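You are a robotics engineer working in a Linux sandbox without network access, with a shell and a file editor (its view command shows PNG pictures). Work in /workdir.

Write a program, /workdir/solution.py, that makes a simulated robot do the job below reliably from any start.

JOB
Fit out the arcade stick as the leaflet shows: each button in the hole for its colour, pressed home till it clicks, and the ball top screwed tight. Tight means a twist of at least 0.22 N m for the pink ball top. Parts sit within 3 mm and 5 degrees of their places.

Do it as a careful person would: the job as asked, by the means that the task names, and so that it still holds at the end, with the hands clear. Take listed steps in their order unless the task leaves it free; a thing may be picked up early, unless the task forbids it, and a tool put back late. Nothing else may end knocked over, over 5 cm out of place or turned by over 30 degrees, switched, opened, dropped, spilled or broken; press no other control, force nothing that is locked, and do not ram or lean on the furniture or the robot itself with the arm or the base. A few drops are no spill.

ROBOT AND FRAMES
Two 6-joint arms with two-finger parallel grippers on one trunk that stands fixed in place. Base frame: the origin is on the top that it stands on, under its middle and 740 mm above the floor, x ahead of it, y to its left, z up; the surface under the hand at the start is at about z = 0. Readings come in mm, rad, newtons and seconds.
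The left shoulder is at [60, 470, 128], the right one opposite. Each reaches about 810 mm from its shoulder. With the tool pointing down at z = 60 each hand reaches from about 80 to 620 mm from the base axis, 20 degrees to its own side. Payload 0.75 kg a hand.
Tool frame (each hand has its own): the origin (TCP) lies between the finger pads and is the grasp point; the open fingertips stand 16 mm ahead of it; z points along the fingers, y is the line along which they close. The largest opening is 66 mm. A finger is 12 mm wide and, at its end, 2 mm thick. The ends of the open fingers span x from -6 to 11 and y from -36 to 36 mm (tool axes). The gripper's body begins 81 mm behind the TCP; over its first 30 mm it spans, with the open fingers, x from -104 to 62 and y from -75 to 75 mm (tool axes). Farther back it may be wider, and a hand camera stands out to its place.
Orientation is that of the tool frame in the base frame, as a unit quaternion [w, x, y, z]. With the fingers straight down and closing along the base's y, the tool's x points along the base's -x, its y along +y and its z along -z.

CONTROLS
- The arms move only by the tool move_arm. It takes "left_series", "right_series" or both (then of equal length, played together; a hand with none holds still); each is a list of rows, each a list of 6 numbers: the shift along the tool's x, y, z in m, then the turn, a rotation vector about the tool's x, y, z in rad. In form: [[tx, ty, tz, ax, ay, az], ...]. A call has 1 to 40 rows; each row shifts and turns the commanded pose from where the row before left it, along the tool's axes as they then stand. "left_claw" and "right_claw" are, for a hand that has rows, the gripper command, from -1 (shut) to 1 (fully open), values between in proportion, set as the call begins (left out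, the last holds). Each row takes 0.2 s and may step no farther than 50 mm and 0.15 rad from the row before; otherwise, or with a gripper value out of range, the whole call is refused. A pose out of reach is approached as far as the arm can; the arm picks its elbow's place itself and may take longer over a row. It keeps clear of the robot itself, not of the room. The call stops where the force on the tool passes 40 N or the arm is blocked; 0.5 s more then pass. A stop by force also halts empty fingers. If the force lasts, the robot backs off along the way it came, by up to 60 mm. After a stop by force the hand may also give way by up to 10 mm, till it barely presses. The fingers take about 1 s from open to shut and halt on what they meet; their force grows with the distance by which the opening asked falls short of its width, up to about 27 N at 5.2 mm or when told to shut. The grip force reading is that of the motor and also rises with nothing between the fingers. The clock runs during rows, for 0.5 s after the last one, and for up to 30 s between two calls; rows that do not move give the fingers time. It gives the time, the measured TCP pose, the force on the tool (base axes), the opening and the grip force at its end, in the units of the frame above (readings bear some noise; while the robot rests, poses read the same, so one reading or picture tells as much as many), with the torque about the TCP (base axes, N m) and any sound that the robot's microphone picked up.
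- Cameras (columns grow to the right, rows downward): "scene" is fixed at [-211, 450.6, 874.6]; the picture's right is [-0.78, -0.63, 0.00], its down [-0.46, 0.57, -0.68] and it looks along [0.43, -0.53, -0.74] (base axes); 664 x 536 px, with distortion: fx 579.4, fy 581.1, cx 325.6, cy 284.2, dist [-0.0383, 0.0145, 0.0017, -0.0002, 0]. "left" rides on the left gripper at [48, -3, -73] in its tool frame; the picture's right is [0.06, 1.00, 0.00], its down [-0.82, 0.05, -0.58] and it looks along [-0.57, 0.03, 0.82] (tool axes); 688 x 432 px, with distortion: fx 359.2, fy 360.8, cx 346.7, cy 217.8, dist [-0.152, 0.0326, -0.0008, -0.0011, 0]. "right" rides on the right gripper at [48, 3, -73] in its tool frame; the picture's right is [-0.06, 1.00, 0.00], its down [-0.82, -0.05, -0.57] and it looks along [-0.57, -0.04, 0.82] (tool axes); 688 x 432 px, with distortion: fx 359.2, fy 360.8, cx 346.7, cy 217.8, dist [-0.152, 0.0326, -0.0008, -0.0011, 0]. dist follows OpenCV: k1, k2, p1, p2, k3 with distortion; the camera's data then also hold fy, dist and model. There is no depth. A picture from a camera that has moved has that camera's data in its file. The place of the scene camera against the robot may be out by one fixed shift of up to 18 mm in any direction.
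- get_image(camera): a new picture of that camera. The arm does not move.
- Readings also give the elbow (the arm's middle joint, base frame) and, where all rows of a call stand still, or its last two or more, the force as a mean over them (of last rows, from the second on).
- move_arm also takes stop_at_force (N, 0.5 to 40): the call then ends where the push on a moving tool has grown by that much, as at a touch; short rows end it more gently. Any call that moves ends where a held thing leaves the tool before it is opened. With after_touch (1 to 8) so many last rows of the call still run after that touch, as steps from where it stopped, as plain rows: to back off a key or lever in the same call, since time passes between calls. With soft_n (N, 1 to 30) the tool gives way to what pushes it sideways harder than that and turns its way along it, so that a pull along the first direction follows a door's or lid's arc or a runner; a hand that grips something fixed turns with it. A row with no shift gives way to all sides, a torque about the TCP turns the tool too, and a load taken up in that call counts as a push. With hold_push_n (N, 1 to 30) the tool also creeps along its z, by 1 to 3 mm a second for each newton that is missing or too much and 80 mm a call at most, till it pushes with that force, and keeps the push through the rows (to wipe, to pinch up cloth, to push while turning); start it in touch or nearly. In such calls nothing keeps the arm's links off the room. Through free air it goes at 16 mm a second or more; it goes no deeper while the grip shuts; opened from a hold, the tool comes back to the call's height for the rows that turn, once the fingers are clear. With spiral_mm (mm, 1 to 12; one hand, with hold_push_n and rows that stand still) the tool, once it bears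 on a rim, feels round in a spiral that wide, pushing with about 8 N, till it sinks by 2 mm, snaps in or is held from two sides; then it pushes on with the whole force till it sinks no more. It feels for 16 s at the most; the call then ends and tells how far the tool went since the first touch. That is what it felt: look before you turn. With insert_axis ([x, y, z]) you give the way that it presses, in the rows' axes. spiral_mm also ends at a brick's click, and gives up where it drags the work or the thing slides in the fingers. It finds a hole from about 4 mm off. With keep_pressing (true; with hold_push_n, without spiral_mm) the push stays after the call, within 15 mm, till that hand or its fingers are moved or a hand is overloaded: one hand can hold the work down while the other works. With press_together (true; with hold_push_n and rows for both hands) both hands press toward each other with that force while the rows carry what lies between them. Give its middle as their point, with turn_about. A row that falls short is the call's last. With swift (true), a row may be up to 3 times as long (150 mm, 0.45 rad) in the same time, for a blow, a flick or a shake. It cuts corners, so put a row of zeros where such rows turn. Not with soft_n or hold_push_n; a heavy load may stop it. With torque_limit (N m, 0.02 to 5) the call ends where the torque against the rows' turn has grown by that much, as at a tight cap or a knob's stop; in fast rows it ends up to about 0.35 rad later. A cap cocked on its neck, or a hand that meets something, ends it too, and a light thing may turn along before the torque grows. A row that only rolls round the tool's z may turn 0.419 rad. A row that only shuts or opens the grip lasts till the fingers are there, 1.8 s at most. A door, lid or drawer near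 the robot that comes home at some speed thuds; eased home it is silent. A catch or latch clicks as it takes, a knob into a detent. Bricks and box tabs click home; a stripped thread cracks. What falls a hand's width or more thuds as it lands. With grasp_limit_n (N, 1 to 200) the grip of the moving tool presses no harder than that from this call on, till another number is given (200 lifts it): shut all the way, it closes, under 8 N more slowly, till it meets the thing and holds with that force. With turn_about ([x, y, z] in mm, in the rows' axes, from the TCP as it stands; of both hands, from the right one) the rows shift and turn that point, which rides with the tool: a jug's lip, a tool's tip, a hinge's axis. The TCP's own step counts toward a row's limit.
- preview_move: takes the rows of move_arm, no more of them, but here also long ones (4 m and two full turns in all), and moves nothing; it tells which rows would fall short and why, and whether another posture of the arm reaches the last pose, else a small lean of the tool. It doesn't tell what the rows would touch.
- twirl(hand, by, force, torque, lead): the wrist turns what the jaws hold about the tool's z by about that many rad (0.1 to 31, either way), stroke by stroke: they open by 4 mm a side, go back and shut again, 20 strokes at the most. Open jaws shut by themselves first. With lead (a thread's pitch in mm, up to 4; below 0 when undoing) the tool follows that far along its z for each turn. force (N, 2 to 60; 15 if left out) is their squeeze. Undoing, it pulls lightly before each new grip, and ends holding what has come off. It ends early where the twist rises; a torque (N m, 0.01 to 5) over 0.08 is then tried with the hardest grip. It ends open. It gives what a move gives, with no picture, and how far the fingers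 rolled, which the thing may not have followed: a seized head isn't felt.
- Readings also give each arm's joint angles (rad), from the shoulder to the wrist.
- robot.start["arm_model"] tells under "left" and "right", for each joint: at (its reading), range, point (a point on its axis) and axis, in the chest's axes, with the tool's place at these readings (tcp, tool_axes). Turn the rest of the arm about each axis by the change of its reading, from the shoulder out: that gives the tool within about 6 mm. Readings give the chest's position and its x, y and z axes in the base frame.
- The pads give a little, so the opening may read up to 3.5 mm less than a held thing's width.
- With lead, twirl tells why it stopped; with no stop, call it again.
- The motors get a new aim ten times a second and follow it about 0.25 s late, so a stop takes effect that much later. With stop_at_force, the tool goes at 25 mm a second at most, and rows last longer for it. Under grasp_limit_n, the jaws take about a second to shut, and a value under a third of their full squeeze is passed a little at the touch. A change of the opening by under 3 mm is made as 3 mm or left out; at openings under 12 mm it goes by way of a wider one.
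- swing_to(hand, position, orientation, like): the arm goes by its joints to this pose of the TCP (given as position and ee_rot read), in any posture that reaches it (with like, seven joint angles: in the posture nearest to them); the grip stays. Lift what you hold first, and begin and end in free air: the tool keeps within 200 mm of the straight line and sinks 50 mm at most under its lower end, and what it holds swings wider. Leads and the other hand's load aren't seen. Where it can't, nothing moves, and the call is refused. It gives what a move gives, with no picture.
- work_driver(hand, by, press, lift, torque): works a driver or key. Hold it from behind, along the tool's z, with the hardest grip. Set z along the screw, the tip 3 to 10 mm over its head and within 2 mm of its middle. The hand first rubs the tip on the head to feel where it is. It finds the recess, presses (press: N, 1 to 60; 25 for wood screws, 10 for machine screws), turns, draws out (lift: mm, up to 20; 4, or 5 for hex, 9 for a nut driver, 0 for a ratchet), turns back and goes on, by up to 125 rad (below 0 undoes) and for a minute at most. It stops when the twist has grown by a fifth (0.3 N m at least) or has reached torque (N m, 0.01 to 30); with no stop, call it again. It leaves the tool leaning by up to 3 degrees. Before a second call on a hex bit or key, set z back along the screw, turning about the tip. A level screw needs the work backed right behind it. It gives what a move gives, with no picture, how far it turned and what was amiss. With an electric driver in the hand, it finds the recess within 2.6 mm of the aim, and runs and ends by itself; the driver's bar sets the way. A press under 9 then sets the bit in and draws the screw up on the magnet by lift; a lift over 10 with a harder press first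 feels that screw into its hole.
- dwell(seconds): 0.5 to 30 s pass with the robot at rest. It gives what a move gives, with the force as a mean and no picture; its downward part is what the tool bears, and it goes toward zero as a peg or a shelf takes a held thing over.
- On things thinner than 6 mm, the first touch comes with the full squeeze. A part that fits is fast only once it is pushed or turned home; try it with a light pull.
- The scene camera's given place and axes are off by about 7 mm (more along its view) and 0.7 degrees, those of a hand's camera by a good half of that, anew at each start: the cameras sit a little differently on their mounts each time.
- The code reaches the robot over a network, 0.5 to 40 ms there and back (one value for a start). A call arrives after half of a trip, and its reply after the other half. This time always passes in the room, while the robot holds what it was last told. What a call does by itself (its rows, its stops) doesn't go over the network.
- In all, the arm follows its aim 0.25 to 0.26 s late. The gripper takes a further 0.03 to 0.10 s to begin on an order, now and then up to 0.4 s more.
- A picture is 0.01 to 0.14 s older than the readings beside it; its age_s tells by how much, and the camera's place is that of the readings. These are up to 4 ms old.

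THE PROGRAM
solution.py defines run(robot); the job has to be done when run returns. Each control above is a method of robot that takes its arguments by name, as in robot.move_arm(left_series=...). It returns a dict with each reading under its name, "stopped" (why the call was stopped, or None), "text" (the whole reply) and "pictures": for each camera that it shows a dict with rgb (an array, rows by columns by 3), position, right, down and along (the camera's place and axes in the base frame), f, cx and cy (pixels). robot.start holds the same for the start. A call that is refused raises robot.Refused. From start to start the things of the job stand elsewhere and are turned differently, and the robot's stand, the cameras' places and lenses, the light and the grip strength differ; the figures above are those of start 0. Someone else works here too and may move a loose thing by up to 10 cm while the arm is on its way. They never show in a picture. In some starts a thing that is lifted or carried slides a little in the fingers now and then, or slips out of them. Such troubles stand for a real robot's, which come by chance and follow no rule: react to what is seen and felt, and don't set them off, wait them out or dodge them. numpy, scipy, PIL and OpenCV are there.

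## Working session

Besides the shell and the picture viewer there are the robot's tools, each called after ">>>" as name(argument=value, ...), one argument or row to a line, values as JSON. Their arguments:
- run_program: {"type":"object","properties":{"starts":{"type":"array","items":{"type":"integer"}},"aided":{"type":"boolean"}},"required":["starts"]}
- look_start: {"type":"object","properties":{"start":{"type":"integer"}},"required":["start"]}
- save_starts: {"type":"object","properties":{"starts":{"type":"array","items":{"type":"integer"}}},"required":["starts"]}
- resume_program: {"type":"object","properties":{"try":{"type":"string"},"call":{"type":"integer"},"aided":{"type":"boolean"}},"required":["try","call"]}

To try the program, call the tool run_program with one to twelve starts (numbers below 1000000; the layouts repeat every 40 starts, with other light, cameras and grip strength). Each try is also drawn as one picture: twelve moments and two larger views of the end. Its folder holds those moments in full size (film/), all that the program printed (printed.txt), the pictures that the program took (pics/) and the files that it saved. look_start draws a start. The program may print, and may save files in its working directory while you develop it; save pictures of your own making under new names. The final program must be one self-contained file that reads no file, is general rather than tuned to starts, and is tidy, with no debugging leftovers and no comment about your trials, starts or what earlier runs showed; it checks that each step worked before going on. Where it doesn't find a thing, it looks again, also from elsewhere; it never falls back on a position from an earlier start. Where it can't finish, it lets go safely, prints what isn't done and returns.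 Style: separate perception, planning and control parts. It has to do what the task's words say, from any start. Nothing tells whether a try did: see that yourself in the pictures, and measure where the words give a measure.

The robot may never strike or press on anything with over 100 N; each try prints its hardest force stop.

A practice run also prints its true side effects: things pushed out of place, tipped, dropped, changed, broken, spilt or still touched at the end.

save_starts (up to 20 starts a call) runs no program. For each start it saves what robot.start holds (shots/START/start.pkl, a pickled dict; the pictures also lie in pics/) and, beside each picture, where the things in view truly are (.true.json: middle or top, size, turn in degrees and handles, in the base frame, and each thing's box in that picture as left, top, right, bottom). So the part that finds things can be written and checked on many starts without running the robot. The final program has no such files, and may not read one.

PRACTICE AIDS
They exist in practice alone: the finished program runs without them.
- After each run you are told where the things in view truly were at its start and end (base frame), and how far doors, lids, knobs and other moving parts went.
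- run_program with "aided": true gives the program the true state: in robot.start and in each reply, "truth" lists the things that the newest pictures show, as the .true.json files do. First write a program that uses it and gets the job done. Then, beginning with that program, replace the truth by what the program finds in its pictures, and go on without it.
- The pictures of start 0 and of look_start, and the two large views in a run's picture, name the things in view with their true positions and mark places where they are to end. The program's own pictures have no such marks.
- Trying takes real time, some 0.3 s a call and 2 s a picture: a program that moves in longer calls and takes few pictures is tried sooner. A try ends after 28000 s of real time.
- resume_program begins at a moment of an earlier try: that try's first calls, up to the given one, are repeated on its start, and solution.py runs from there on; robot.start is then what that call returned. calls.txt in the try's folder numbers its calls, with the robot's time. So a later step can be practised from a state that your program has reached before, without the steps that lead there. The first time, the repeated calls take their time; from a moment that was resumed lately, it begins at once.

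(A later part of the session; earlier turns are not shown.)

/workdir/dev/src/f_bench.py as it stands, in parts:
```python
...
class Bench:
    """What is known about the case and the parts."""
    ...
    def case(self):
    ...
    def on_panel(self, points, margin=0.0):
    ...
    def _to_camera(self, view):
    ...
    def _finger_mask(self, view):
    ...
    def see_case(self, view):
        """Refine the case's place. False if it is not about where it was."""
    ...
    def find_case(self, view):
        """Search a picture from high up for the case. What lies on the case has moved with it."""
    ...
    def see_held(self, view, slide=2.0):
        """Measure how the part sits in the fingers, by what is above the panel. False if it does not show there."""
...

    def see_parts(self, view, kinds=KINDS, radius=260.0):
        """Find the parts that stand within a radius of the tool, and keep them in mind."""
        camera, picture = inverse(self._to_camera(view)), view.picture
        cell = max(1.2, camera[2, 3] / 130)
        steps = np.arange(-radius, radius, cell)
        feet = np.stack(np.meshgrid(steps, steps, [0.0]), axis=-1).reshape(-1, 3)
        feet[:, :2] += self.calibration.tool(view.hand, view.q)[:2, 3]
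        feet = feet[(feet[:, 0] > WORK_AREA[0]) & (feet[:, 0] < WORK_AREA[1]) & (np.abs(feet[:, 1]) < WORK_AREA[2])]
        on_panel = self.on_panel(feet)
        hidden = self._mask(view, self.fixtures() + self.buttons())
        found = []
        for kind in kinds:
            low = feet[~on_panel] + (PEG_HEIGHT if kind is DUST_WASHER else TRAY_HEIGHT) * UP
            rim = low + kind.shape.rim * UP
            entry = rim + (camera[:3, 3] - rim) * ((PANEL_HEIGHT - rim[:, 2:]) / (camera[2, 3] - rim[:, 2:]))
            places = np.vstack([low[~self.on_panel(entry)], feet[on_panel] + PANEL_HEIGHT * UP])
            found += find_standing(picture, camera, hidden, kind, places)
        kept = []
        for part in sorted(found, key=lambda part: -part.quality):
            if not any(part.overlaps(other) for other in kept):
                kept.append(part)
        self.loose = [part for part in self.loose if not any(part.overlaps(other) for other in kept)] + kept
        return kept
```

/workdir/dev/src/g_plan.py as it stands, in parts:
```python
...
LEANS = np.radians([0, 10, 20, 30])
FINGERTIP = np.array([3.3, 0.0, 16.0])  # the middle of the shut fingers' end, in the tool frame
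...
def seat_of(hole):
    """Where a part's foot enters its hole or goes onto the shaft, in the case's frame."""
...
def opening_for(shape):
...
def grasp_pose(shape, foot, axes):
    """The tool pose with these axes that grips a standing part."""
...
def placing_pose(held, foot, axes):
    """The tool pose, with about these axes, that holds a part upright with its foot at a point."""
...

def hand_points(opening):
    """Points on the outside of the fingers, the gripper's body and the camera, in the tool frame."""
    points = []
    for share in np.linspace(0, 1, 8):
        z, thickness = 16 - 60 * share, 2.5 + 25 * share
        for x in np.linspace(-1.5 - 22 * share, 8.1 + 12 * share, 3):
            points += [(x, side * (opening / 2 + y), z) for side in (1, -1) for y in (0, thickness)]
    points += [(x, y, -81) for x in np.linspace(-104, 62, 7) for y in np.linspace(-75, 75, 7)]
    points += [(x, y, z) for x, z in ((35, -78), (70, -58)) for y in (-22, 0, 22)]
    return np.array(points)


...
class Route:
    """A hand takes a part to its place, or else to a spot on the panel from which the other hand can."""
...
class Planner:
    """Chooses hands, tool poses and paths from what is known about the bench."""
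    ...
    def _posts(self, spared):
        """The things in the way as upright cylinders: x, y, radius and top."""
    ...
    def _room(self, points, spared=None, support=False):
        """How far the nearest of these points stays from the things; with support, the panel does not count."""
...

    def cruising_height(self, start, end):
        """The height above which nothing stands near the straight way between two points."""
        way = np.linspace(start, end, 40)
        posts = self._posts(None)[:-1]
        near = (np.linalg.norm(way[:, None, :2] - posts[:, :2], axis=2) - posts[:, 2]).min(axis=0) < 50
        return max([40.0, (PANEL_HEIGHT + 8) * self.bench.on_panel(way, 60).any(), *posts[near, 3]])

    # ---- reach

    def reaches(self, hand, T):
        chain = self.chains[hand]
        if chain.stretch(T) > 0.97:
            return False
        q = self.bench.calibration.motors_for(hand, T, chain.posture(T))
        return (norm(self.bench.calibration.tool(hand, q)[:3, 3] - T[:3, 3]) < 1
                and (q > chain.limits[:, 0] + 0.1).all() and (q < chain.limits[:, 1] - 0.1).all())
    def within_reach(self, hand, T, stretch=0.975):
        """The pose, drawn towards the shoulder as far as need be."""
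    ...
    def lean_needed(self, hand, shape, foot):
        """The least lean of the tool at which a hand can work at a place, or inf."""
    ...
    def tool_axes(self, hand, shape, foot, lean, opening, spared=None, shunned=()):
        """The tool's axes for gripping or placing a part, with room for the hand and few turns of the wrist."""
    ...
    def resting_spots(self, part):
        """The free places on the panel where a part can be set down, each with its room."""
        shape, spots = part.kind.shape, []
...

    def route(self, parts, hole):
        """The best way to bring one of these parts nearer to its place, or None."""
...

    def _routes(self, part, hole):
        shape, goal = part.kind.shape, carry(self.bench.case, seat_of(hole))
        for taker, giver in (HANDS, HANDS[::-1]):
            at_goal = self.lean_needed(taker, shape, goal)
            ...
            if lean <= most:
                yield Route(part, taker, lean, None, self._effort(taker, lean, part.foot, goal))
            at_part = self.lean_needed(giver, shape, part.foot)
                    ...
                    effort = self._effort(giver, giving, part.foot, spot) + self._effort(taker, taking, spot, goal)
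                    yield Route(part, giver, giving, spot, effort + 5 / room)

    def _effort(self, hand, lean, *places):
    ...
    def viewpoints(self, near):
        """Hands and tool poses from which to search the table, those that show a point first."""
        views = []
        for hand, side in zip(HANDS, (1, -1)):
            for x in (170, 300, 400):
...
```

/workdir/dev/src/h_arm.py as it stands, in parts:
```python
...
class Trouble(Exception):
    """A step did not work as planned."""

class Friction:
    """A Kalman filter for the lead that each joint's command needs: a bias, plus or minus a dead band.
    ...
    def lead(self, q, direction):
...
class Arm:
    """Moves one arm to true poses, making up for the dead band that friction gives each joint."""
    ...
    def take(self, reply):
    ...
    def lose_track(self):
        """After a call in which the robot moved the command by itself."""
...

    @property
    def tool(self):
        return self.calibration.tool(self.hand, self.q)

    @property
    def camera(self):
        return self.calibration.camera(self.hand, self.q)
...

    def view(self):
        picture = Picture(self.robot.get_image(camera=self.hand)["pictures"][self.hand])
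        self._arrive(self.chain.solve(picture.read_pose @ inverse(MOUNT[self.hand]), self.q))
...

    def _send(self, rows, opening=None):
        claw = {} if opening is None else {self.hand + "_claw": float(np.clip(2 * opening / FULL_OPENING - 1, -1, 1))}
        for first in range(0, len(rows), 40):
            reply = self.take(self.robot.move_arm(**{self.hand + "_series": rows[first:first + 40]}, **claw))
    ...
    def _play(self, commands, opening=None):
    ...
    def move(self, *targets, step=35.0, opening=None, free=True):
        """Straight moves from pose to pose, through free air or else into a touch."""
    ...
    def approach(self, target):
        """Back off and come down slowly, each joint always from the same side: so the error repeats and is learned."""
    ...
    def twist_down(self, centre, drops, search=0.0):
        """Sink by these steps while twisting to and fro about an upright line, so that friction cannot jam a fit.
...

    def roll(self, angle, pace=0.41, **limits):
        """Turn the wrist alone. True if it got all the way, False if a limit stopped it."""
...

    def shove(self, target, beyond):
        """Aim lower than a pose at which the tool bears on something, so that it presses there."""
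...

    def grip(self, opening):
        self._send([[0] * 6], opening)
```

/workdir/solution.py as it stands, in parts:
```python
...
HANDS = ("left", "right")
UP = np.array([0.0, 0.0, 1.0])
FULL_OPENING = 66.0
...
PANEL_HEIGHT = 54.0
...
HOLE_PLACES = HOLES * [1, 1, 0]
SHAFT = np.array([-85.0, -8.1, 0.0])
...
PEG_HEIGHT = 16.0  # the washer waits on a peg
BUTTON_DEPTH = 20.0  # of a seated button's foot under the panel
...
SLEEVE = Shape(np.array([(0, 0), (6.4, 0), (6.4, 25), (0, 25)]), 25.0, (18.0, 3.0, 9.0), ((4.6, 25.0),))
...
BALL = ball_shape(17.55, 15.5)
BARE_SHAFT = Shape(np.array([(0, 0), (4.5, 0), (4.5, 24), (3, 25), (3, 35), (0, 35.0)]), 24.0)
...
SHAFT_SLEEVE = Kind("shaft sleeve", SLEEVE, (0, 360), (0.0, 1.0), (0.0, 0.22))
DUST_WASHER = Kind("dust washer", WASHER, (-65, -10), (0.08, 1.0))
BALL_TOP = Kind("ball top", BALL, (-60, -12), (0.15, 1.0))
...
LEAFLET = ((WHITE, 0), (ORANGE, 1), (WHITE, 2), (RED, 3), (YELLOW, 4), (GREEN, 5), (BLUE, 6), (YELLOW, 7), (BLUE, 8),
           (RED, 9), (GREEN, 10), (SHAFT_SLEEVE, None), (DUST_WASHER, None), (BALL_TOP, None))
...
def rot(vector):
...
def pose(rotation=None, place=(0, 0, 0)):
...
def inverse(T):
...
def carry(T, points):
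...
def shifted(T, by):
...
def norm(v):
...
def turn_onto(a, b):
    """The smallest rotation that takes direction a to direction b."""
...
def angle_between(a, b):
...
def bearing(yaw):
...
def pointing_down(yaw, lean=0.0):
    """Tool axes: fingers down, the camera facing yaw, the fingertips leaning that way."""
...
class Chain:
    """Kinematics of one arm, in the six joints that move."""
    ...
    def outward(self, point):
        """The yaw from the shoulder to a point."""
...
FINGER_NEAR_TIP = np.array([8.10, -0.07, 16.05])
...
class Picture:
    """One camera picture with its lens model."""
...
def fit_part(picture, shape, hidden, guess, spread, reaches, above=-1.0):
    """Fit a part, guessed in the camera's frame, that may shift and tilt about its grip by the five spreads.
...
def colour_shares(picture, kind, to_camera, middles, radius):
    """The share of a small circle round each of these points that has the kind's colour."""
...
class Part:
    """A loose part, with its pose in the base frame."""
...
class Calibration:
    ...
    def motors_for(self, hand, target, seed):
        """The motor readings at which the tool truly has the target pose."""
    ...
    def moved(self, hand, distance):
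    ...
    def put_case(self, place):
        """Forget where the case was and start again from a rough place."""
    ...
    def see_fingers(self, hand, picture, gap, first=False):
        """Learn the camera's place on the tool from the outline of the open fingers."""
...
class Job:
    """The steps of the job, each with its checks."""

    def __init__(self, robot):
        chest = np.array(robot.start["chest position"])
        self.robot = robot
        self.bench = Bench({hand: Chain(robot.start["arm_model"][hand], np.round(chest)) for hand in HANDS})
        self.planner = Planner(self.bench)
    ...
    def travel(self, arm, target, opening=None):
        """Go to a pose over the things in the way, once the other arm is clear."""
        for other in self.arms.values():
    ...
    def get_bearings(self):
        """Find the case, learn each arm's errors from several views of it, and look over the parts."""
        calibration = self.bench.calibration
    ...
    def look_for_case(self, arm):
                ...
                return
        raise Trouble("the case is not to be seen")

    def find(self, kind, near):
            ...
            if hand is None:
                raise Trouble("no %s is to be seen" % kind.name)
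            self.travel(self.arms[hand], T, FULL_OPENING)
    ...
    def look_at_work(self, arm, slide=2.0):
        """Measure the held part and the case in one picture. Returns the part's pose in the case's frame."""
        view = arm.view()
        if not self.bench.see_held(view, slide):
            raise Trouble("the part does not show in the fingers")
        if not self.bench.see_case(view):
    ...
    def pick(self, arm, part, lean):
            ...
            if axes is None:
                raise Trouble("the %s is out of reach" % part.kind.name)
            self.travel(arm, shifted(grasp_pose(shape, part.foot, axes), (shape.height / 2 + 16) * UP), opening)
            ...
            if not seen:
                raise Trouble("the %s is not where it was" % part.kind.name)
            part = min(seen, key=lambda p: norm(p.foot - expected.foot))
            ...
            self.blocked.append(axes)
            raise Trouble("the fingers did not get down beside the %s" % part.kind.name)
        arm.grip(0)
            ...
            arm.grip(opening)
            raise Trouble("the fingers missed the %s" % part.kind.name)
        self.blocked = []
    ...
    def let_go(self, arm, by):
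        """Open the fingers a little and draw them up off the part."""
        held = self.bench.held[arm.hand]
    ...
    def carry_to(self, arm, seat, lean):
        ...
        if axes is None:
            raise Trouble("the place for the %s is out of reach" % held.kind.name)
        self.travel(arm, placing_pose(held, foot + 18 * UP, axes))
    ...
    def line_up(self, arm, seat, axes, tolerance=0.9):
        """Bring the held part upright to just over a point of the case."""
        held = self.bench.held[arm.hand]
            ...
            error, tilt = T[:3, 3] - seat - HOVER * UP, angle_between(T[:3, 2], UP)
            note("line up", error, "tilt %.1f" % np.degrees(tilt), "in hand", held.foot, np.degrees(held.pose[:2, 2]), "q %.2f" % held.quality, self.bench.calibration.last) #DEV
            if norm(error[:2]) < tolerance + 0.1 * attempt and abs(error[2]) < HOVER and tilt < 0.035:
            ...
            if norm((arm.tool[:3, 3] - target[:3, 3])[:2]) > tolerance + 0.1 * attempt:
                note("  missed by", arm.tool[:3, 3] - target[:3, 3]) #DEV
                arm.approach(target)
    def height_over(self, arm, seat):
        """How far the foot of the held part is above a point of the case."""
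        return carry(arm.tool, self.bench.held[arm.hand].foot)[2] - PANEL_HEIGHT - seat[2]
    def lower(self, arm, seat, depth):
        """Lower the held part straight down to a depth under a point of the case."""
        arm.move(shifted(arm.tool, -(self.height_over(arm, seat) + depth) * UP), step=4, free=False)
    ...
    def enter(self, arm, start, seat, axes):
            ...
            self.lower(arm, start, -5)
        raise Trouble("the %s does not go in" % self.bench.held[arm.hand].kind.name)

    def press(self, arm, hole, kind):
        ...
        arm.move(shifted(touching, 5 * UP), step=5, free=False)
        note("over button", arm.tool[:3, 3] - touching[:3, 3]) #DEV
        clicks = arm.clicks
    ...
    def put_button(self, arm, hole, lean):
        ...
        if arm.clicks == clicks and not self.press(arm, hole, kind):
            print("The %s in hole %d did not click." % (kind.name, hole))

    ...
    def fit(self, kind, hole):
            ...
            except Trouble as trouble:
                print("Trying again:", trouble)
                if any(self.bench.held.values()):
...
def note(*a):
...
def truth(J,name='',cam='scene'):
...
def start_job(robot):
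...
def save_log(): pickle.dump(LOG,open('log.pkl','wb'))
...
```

```bash
cd /workdir; python3 - <<'E'
p='/workdir/dev/src/h_arm.py'; s=open(p).read()
a=s.index('    def roll('); b=s.index('    def shove(')
s=s[:a]+'''    def relax(self, target):
        """Aim at a pose close by from the middle of each dead band, so that no joint creeps away from it."""
        goal = self.calibration.motors_for(self.hand, target, self.q)
        self._play([goal + self.friction.lead(goal, np.zeros(6))])

    @property
    def roll(self):
        return self.q[5] * self.chain.sense

    def roll_to(self, roll, pace=0.41, **limits):
        """Turn the wrist alone, clockwise from above as roll grows. Returns why it was stopped, or None."""
        count = int(abs(roll - self.roll) / pace) + 1
        step = round((roll - self.roll) / count, 4)
        self.command = self.command @ pose(rot(count * step * UP))
        reply = self.take(self.robot.move_arm(**{self.hand + "_series": [[0, 0, 0, 0, 0, step]] * count}, **limits))
        if reply["stopped"]:
            self.lose_track()
        return reply["stopped"]

'''+s[b:]
s=s.replace('''    def view(self):''','''    @property
    def twist(self):
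        """The torque with which the hand turns something clockwise from above."""
        return self.reply[self.hand + "_ft_torque"][2]

    def view(self):''')
s=s.replace('''    def _send(self, rows, opening=None):
        claw = {} if opening is None else {self.hand + "_claw": float(np.clip(2 * opening / FULL_OPENING - 1, -1, 1))}
''','''    def _send(self, rows, opening=None, squeeze=200):
        claw = {}
        if opening is not None:
            claw = {self.hand + "_claw": float(np.clip(2 * opening / FULL_OPENING - 1, -1, 1)), "grasp_limit_n": squeeze}
''')
s=s.replace('''    def grip(self, opening):
        self._send([[0] * 6], opening)''','''    def grip(self, opening, squeeze=200):
        self._send([[0] * 6], opening, squeeze)''')
open(p,'w').write(s)

p='/workdir/dev/src/g_plan.py'; s=open(p).read()
a=s.index('    def cruising_height('); b=s.index('    # ---- reach')
s=s[:a]+'''    def cruising_height(self):
        """A height that clears everything on the table, wherever it may have been moved."""
        return self._posts(None)[:-1, 3].max() + 12

    def roll_range(self, tool, roll):
        """How far the wrist, now at roll, can turn either way with room for the hand."""
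        points, ends = hand_points(opening_for(BALL)), []
        points = points[points[:, 2] < -30]
        for step in (-0.1, 0.1):
            end = roll
            while end * step < 0.25 and self._room(carry(tool @ pose(rot((end + step - roll) * UP)), points)) > 8:
                end += step
            ends.append(end)
        return ends

'''+s[b:]
s=s.replace("""yield Route(part, taker, lean, None, self._effort(taker, lean, part.foot, goal))""","""yield Route(part, taker, lean, None, self._effort(taker, lean, part.foot, goal) + doubt)""")
s=s.replace("effort + 5 / room)","effort + 5 / room + doubt)")
s=s.replace("""        for taker, giver in (HANDS, HANDS[::-1]):""","""        doubt = 10 * max(0.0, 0.85 - part.quality)
        for taker, giver in (HANDS, HANDS[::-1]):""")
open(p,'w').write(s)

p='/workdir/dev/src/f_bench.py'; s=open(p).read()
a=s.index('    def see_parts(')
s=s[:a]+'''    def see_fitted(self, view, kind, seat):
        """The pose, in the case's frame, of a part that is on its way into its seat. None if it is not there."""
        shape, to_camera = kind.shape, self._to_camera(view) @ self.case
        hidden, fits = self._finger_mask(view), []
        for height in (0.5, 4, 8, 13, 18):
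            guess = to_camera @ pose(None, seat + height * UP)
            tilt = 0.001 if shape is BALL else 0.005 * height
            fits.append(fit_part(view.picture, shape, hidden, guess, (0.5, 0.5, 2, tilt, tilt), (7, 4, 3, 2, 2),
                                 -seat[2] - height))
            if fits[-1][1] > 0.8:
                break
        fitted, quality = max(fits, key=lambda fit: fit[1])
        self.last = quality #DEV
        coloured = colour_shares(view.picture, kind, fitted, shape.rim * UP[None], 0.55 * shape.radius)[0] > 0.5
        return inverse(to_camera) @ fitted if quality > 0.6 and coloured else None

'''+s[a:]
open(p,'w').write(s)
E
cat > dev/src/i_job.py <<'E'
HOVER = 2.5  # a part is lined up this far above its seat
TIGHTENING = 0.34  # N m, half as much again as the ball top needs


class Job:
    """The steps of the job, each with its checks."""

    def __init__(self, robot):
        chest = np.array(robot.start["chest position"])
        self.robot = robot
        self.bench = Bench({hand: Chain(robot.start["arm_model"][hand], np.round(chest)) for hand in HANDS})
        self.planner = Planner(self.bench)
        self.arms = {hand: Arm(robot, hand, self.bench.calibration) for hand in HANDS}
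        self.blocked = []  # tool axes at which the fingers did not get down beside a part
        self.last_seen = np.array([280.0, 0.0, 0.0])  # where the search for a missing part begins

    # ---- getting about

    def park(self, arm):
        place = np.array([280, 430 * np.sign(arm.chain.shoulder[1]), 230])
        if norm(arm.tool[:3, 3] - place) > 30:
            self._go(arm, pose(pointing_down(0), place), None)

    def _go(self, arm, target, opening):
        here, held = arm.tool, self.bench.held[arm.hand]
        height = self.planner.cruising_height() + max(18.0, held.foot[2] if held else 0.0)
        ways = [self.planner.within_reach(arm.hand, shifted(T, (height - T[2, 3]) * UP))
                for T in (here, target) if T[2, 3] < height - 5]
        if norm((here[:3, 3] - target[:3, 3])[:2]) < 20 and here[2, 3] < target[2, 3] + 10:
            ways = []
        arm.move(*ways, target, opening=opening)

    def travel(self, arm, target, opening=None):
        """Go to a pose over the things in the way, once the other arm is clear."""
        for other in self.arms.values():
            if other is not arm and norm((other.tool[:3, 3] - target[:3, 3])[:2]) < 330:
                self.park(other)
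        self._go(arm, target, opening)

    # ---- looking

    def get_bearings(self):
        """Find the case, learn each arm's errors from several views of it, and look over the parts."""
        calibration = self.bench.calibration
        for arm in self.arms.values():
            calibration.see_fingers(arm.hand, Picture(self.robot.start["pictures"][arm.hand]), arm.gap, True)
        calibration.put_case([280, 0, 0])
        for arm in sorted(self.arms.values(), key=lambda arm: abs(arm.tool[1, 3])):
            self.look_for_case(arm)
            for turn, height, lean in ((0.9, 170, -0.15), (-0.9, 150, 0.0)):
                view = self.look_from_above(arm, self.bench.case[:3, 3], turn, height, lean)
                calibration.see_fingers(arm.hand, view.picture, view.gap)
                if not self.bench.see_case(view):
                    self.look_for_case(arm)
                note("cal", calibration.last) #DEV
            for x in (330, 190):
                self.survey(arm, overview([x, 0.75 * arm.chain.shoulder[1]]))

    def look_from_above(self, arm, point, turn=0.0, height=220.0, lean=0.0):
        yaw = arm.chain.outward(point) + turn
        T = pose(pointing_down(yaw, lean), [*(point - 10 * bearing(yaw))[:2], height])
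        opening = None if self.bench.held[arm.hand] else FULL_OPENING
        self.travel(arm, self.planner.within_reach(arm.hand, T, 0.93), opening)
        return arm.view()

    def look_for_case(self, arm):
        last = self.bench.case[:3, 3]
        for shift, turn in (((0, 0), 0.0), ((0, -120), 0.4), ((0, 120), -0.4), ((-100, 0), 0.0), ((100, 0), 0.8)):
            if self.bench.find_case(self.look_from_above(arm, last + [*shift, 0], turn)):
                note("case", self.bench.calibration.x[:3], self.bench.calibration.score, self.bench.calibration.last) #DEV
                return
        raise Trouble("the case is not to be seen")

    def survey(self, arm, viewpoint):
        self.travel(arm, viewpoint, FULL_OPENING)
        seen = self.bench.see_parts(arm.view())
        note("survey", arm.hand, viewpoint[:3, 3], seen) #DEV

    def find(self, kind):
        """The loose parts of a kind. If none is known, the table is searched."""
        views = iter(self.planner.viewpoints(self.last_seen))
        while not any(part.kind is kind for part in self.bench.loose):
            hand, viewpoint = next(views, (None, None))
            if hand is None:
                raise Missing("no %s is to be seen" % kind.name)
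            self.survey(self.arms[hand], viewpoint)
        return [part for part in self.bench.loose if part.kind is kind]

    def look_at_case(self, arm):
        view = arm.view()
        if not self.bench.see_case(view):
            self.look_for_case(arm)
            raise Trouble("the case is not where it was")
        return view

    def look_at_work(self, arm, slide=2.0):
        """Measure the held part and the case in one picture. Returns the part's pose in the case's frame."""
        view = arm.view()
        if not self.bench.see_held(view, slide):
            raise Trouble("the part does not show in the fingers")
        if not self.bench.see_case(view):
            self.look_for_case(arm)
            raise Trouble("the case is not where it was")
        return inverse(self.bench.case) @ arm.tool @ self.bench.held[arm.hand].pose

    # ---- picking up and setting down

    def hover_over(self, arm, part, lean):
        """Bring the open fingers over a part and measure it from there. Returns it and the tool's axes."""
        shape, opening = part.kind.shape, opening_for(part.kind.shape)
        for _ in range(3):
            self.last_seen = part.foot
            axes = self.planner.tool_axes(arm.hand, shape, part.foot, lean, opening, part, self.blocked)
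            if axes is None:
                raise Trouble("the %s is out of reach" % part.kind.name)
            self.travel(arm, shifted(grasp_pose(shape, part.foot, axes), (shape.height / 2 + 16) * UP), opening)
            view = self.look_at_case(arm) if self.bench.on_panel(part.foot) else arm.view()
            self.bench.loose.remove(part)
            seen = [p for p in self.bench.see_parts(view, radius=130) if p.kind is part.kind]
            if not seen:
                break
            part = min(seen, key=lambda p: norm(p.foot - self.last_seen))
            note("hover", part, "moved", part.foot - self.last_seen) #DEV
            if norm((part.foot - self.last_seen)[:2]) < 8:
                return part, axes
        raise Trouble("the %s is not where it was" % part.kind.name)

    def pick(self, arm, part, lean):
        part, axes = self.hover_over(arm, part, lean)
        shape = part.kind.shape
        grasp = grasp_pose(shape, part.foot, axes)
        touches = carry(grasp, FINGERTIP)[2] < part.foot[2] and abs(part.foot[2] - PEG_HEIGHT) > 6
        if touches:
            arm.approach(shifted(grasp, 7 * UP))
        arm.move(grasp, step=10, free=not touches)
        note("down", carry(inverse(grasp), arm.tool[:3, 3])) #DEV
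        if not touches and 1.5 < norm(arm.tool[:3, 3] - grasp[:3, 3]) < 6:
            arm.approach(grasp)
            note("again", carry(inverse(grasp), arm.tool[:3, 3])) #DEV
        if arm.tool[2, 3] - grasp[2, 3] > (5 if touches else 3) or norm(arm.tool[:3, 3] - grasp[:3, 3]) > 6:
            self.blocked.append(axes)
            raise Trouble("the fingers did not get down beside the %s" % part.kind.name)
        arm.grip(0)
        self.bench.loose.remove(part)
        note("gripped", arm.gap) #DEV
        if not -5.5 < arm.gap - 2 * shape.radius < 1:
            arm.grip(opening_for(shape))
            raise Trouble("the fingers missed the %s" % part.kind.name)
        self.blocked = []
        self.bench.held[arm.hand] = Part(part.kind, inverse(arm.tool) @ part.pose)
        self.bench.held[arm.hand].pose[1, 3] = 0

    def let_go(self, arm, by):
        """Open the fingers a little and draw them up off the part."""
        shape = self.bench.held[arm.hand].kind.shape
        arm.grip(2 * shape.radius + by)
        self.bench.held[arm.hand] = None
        arm.move(self.planner.within_reach(arm.hand, shifted(arm.tool, (shape.height / 2 + 8) * UP)), step=12)

    def carry_to(self, arm, seat, lean):
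        """Bring the held part high over a point of the case. Returns the tool's axes for working there."""
        held, foot = self.bench.held[arm.hand], carry(self.bench.case, seat)
        axes = self.planner.tool_axes(arm.hand, held.kind.shape, foot, lean, 2 * held.kind.shape.radius + 8)
        if axes is None:
            raise Trouble("the place for the %s is out of reach" % held.kind.name)
        height = max(self.planner.cruising_height(), foot[2] + 15)
        self.travel(arm, self.planner.within_reach(arm.hand, placing_pose(held, [*foot[:2], height], axes)))
        return axes

    def set_down(self, arm, spot, lean):
        held, seat = self.bench.held[arm.hand], carry(inverse(self.bench.case), spot)
        axes = self.carry_to(arm, seat, lean)
        self.look_at_work(arm)
        target = placing_pose(held, carry(self.bench.case, seat), axes)
        target = shifted(target, max(0.0, PANEL_HEIGHT - carry(target, FINGER_NEAR_TIP)[2]) * UP)
        arm.move(shifted(target, 7 * UP), step=12)
        arm.move(shifted(target, -1.5 * UP), step=4, free=False)
        note("set down", carry(inverse(self.bench.case) @ arm.tool, held.foot) - seat) #DEV
        self.last_seen = np.array([*carry(arm.tool, held.foot)[:2], PANEL_HEIGHT])
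        self.bench.loose.append(Part(held.kind, pose(None, self.last_seen), 1.0))
        self.let_go(arm, 14)

    # ---- fitting

    def line_up(self, arm, seat, axes, tolerance=0.9):
        """Bring the held part upright to just over a point of the case."""
        held = self.bench.held[arm.hand]
        for attempt in range(7):
            T = self.look_at_work(arm, 2.0 if attempt == 0 else 0.7)
            error, tilt = T[:3, 3] - seat - HOVER * UP, angle_between(T[:3, 2], UP)
            note("line up", error, "tilt %.1f" % np.degrees(tilt), "in hand", held.foot, np.degrees(held.pose[:2, 2]), "q %.2f" % held.quality, self.bench.calibration.last) #DEV
            if norm(error[:2]) < tolerance + 0.1 * attempt and abs(error[2]) < HOVER and tilt < 0.035:
                return
            target = placing_pose(held, carry(self.bench.case, seat + HOVER * UP), axes)
            if error[2] > 7:
                arm.move(shifted(target, 8 * UP), step=12)
                arm.approach(shifted(target, 3 * UP))
            arm.approach(target)
            if norm((arm.tool[:3, 3] - target[:3, 3])[:2]) > tolerance + 0.1 * attempt:
                note("  missed by", arm.tool[:3, 3] - target[:3, 3]) #DEV
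                arm.approach(target)

    def height_over(self, arm, seat):
        """How far the foot of the held part is above a point of the case."""
        return carry(arm.tool, self.bench.held[arm.hand].foot)[2] - PANEL_HEIGHT - seat[2]

    def lower(self, arm, seat, depth):
        """Lower the held part straight down to a depth under a point of the case."""
        arm.move(shifted(arm.tool, -(self.height_over(arm, seat) + depth) * UP), step=4, free=False)

    def sink(self, arm, seat, depth):
        """Twist the held part down to a depth under a point of the case. Returns where it got, from that point."""
        held, above = self.bench.held[arm.hand], max(0.0, self.height_over(arm, seat))
        quick, slow = int(above / 2) + 1, 18 if held.kind is DUST_WASHER else 11
        search = 1.5 * np.clip((np.arange(quick + slow) - quick) / 8, 0, 1) * (held.kind is DUST_WASHER)
        arm.twist_down(carry(arm.tool, held.foot), [above / quick] * quick + [depth / slow] * slow, search)
        T = self.look_at_work(arm, 0.2)
        note("sunk", T[:3, 3] - seat, "tilt %.1f" % np.degrees(angle_between(T[:3, 2], UP)), "in hand", held.foot, np.degrees(held.pose[:2, 2]), "q %.2f" % held.quality, self.bench.calibration.last, arm.force) #DEV
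        return T[:3, 3] - seat

    def enter(self, arm, start, seat, axes):
        """Line the held part up over a point and sink it past its seat. If it catches, aim against the miss."""
        aside = np.zeros(3)
        for _ in range(6):
            self.line_up(arm, start + aside, axes)
            miss = self.sink(arm, seat, 5.0)
            if -3 < miss[2] < -0.7:
                miss = self.sink(arm, seat, 4.0)
            if miss[2] < -3:
                return
            self.lower(arm, start, -5)
            aside[:2] = np.clip(0.5 * (aside - miss)[:2], -1.2, 1.2)
        raise Trouble("the %s does not go in" % self.bench.held[arm.hand].kind.name)

    def press(self, arm, hole, kind):
        """Press a button that sits in its hole with the shut fingertips. True once it has clicked."""
        top = carry(self.bench.case, HOLE_PLACES[hole] + (kind.shape.height - BUTTON_DEPTH) * UP)
        axes = arm.tool[:3, :3]
        touching, clicks = pose(axes, top - axes @ FINGERTIP), arm.clicks
        arm.grip(0)
        arm.move(shifted(touching, 5 * UP), step=5, free=False)
        note("over button", arm.tool[:3, 3] - touching[:3, 3]) #DEV
        for beyond in (12, 19, 26):
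            arm.shove(touching, beyond)
            note("press", beyond, arm.tool[:3, 3] - touching[:3, 3], arm.force, arm.clicks - clicks) #DEV
            if arm.clicks > clicks:
                break
        arm.move(shifted(touching, 15 * UP), step=10)
        return arm.clicks > clicks

    def check_fitted(self, arm, kind, seat):
        """How far above its seat a part is that has been let go there."""
        T = self.bench.see_fitted(self.look_at_case(arm), kind, seat)
        note("fitted", kind.name, "q %.2f" % self.bench.last, None if T is None else (T[:3, 3] - seat, round(np.degrees(angle_between(T[:3, 2], UP)), 1))) #DEV
        return np.inf if T is None else T[2, 3] - seat[2]

    def put_button(self, arm, hole, lean):
        kind, clicks, seat = self.bench.held[arm.hand].kind, arm.clicks, HOLE_PLACES[hole]
        self.enter(arm, seat, seat, self.carry_to(arm, seat, lean))
        self.lower(arm, seat, 9.0)
        self.let_go(arm, 8)
        self.bench.seated[hole] = kind
        self.check_fitted(arm, kind, seat - BUTTON_DEPTH * UP)
        if arm.clicks == clicks and not self.press(arm, hole, kind):
            print("The %s in hole %d did not click." % (kind.name, hole))

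    def put_on_shaft(self, arm, lean):
        kind, top = self.bench.held[arm.hand].kind, seat_of(None)
        axes = self.carry_to(arm, top, lean)
        if kind is SHAFT_SLEEVE:
            self.enter(arm, top, SHAFT + BARE_SHAFT.rim * UP, axes)
            self.lower(arm, SHAFT, 0.0)
        else:
            self.enter(arm, SHAFT + SLEEVE.height * UP, SHAFT + SLEEVE.height * UP, axes)
            self.lower(arm, SHAFT, -5.0)
        self.let_go(arm, 12)
        self.bench.stack.append(kind)
        self.check_fitted(arm, kind, SHAFT)

    def screw_on(self, arm):
        """Set the ball top on the thread, run it down with a light grip and tighten it with a firm one."""
        top = seat_of(None)
        axes = self.carry_to(arm, top, 0.0)
        self.line_up(arm, top, axes)
        height = top[2] + self.sink(arm, top, 4.5)[2]
        self.bench.held[arm.hand] = None
        self.bench.stack.append(BALL_TOP)
        first, last = self.planner.roll_range(arm.tool, arm.roll)
        for stroke in range(30):
            foot = carry(self.bench.case, SHAFT + max(height, SLEEVE.height) * UP)
            target = grasp_pose(BALL, foot, turn_onto(arm.tool[:3, 2], -UP) @ arm.tool[:3, :3])
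            if stroke and norm(arm.tool[:3, 3] - target[:3, 3]) > 2:
                arm.approach(target)
            arm.relax(target)
            arm.grip(0, 10)
            before = arm.roll
            stopped = arm.roll_to(last, torque_limit=0.15)
            height -= (arm.roll - before) / (2 * np.pi)
            note("stroke", "%.2f -> %.2f" % (before, arm.roll), "height %.1f" % height, "off", arm.tool[:3, 3] - target[:3, 3], "gap", arm.gap, arm.twist, stopped) #DEV
            arm.grip(2 * BALL.radius + 8)
            arm.roll_to(first)
            if stopped or height < SLEEVE.height - 2:
                arm.grip(0)
                stopped = arm.roll_to(first + 1.2, 0.05, torque_limit=TIGHTENING)
                note("tighten", arm.roll - first, arm.twist, arm.gap, stopped) #DEV
                truth(self, "ball", arm.hand) #DEV
                if stopped and TEST_LOOSEN: #DEV
                    arm.grip(43); arm.grip(0); truth(self, "ball", arm.hand) #DEV
                    for k in range(10): arm.roll_to(arm.roll - 0.03); note("loosen", arm.roll - first, arm.twist) #DEV
                    truth(self, "ball", arm.hand) #DEV
                arm.grip(2 * BALL.radius + 14)
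                if stopped:
                    break
        arm.move(self.planner.within_reach(arm.hand, shifted(arm.tool, 30 * UP)), step=12)
        self.check_fitted(arm, BALL_TOP, SHAFT + SLEEVE.height * UP)

    # ---- the job

    def advance(self, kind, hole):
        """Take a part of a kind to its place, or else to where the other hand can. True if it is in its place."""
        route = self.planner.route(self.find(kind), hole)
        if route is None:
            raise Trouble("the %s is out of reach" % kind.name)
        note("ROUTE", kind.name, hole, route.hand, np.degrees(route.lean), route.spot) #DEV
        arm = self.arms[route.hand]
        self.pick(arm, route.part, route.lean)
        if route.spot is not None:
            self.set_down(arm, route.spot, route.lean)
        elif hole is not None:
            self.put_button(arm, hole, route.lean)
        elif kind is BALL_TOP:
            self.screw_on(arm)
        else:
            self.put_on_shaft(arm, route.lean)
        return route.spot is None

    def empty_hands(self):
        """After trouble: note what has slipped out, and set down what is still held."""
        for arm in self.arms.values():
            held = self.bench.held[arm.hand]
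            if held and arm.gap < held.kind.shape.radius:
                self.bench.held[arm.hand], self.last_seen = None, arm.tool[:3, 3]
                truth(self, held.kind.name.split()[0]) #DEV
            elif held:
                self.set_down(arm, *self.planner.nearest_spot(arm.hand, held))

    def fit(self, kind, hole):
        """One step of the leaflet. Returns None, or the trouble that stayed in its way."""
        trouble = None
        for _ in range(8):
            try:
                self.empty_hands()
                if self.advance(kind, hole):
                    return None
            except Missing as missing:
                return missing
            except Trouble as new_trouble:
                trouble = new_trouble
                print("Trying again:", trouble)
        return trouble


TEST_LOOSEN = False #DEV
E
python3 - <<'E'
p='/workdir/dev/src/g_plan.py'; s=open(p).read()
s=s.replace('''    def route(self, parts, hole):''','''    def nearest_spot(self, hand, part):
        """The resting spot that a hand reaches best, and the lean that it needs there."""
        spots = [(spot, min(self.lean_needed(hand, part.kind.shape, spot), LEANS[-1]), room)
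                 for spot, room in self.resting_spots(part)]
        return min(spots, key=lambda choice: self._effort(hand, choice[1], choice[0]) + 5 / choice[2])[:2]

    def route(self, parts, hole):''')
s=s.replace('''def hand_points(''','''def overview(place):
    """The tool pose for looking over the table about a place."""
    return pose(pointing_down(0, -0.15), [place[0], place[1], 210])


def hand_points(''')
a=s.index('        views = []\n')
s=s[:a]+'''        views = [(hand, overview([x, side * y])) for hand, side in zip(HANDS, (1, -1))
                 for x in (170, 300, 400) for y in (70, 260, 400, 530)]
        return sorted((view for view in views if self.reaches(*view)),
                      key=lambda view: norm((view[1][:3, 3] - near)[:2]))


'''
open(p,'w').write(s)
p='/workdir/dev/src/h_arm.py'; s=open(p).read()
s=s.replace('''class Friction:''','''class Missing(Trouble):
    """A part is nowhere to be found."""


class Friction:''')
open(p,'w').write(s)
E
cat > dev/e10.py <<'E'
TEST_LOOSEN=True
def run(robot):
    J=start_job(robot)
    try:
        J.get_bearings()
        for kind,hole in LEAFLET:
            t=J.fit(kind,hole)
            if t: print('FAILED',kind.name,hole,t); break
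        for a in J.arms.values(): J.park(a)
        truth(J)
    except Exception: traceback.print_exc(file=sys.stdout)
    finally: save_log()
E
python3 dev/build.py dev/e10.py; python3 -m pyflakes solution.py 2>&1 | head
```

```text
python3.13: No module named pyflakes
```

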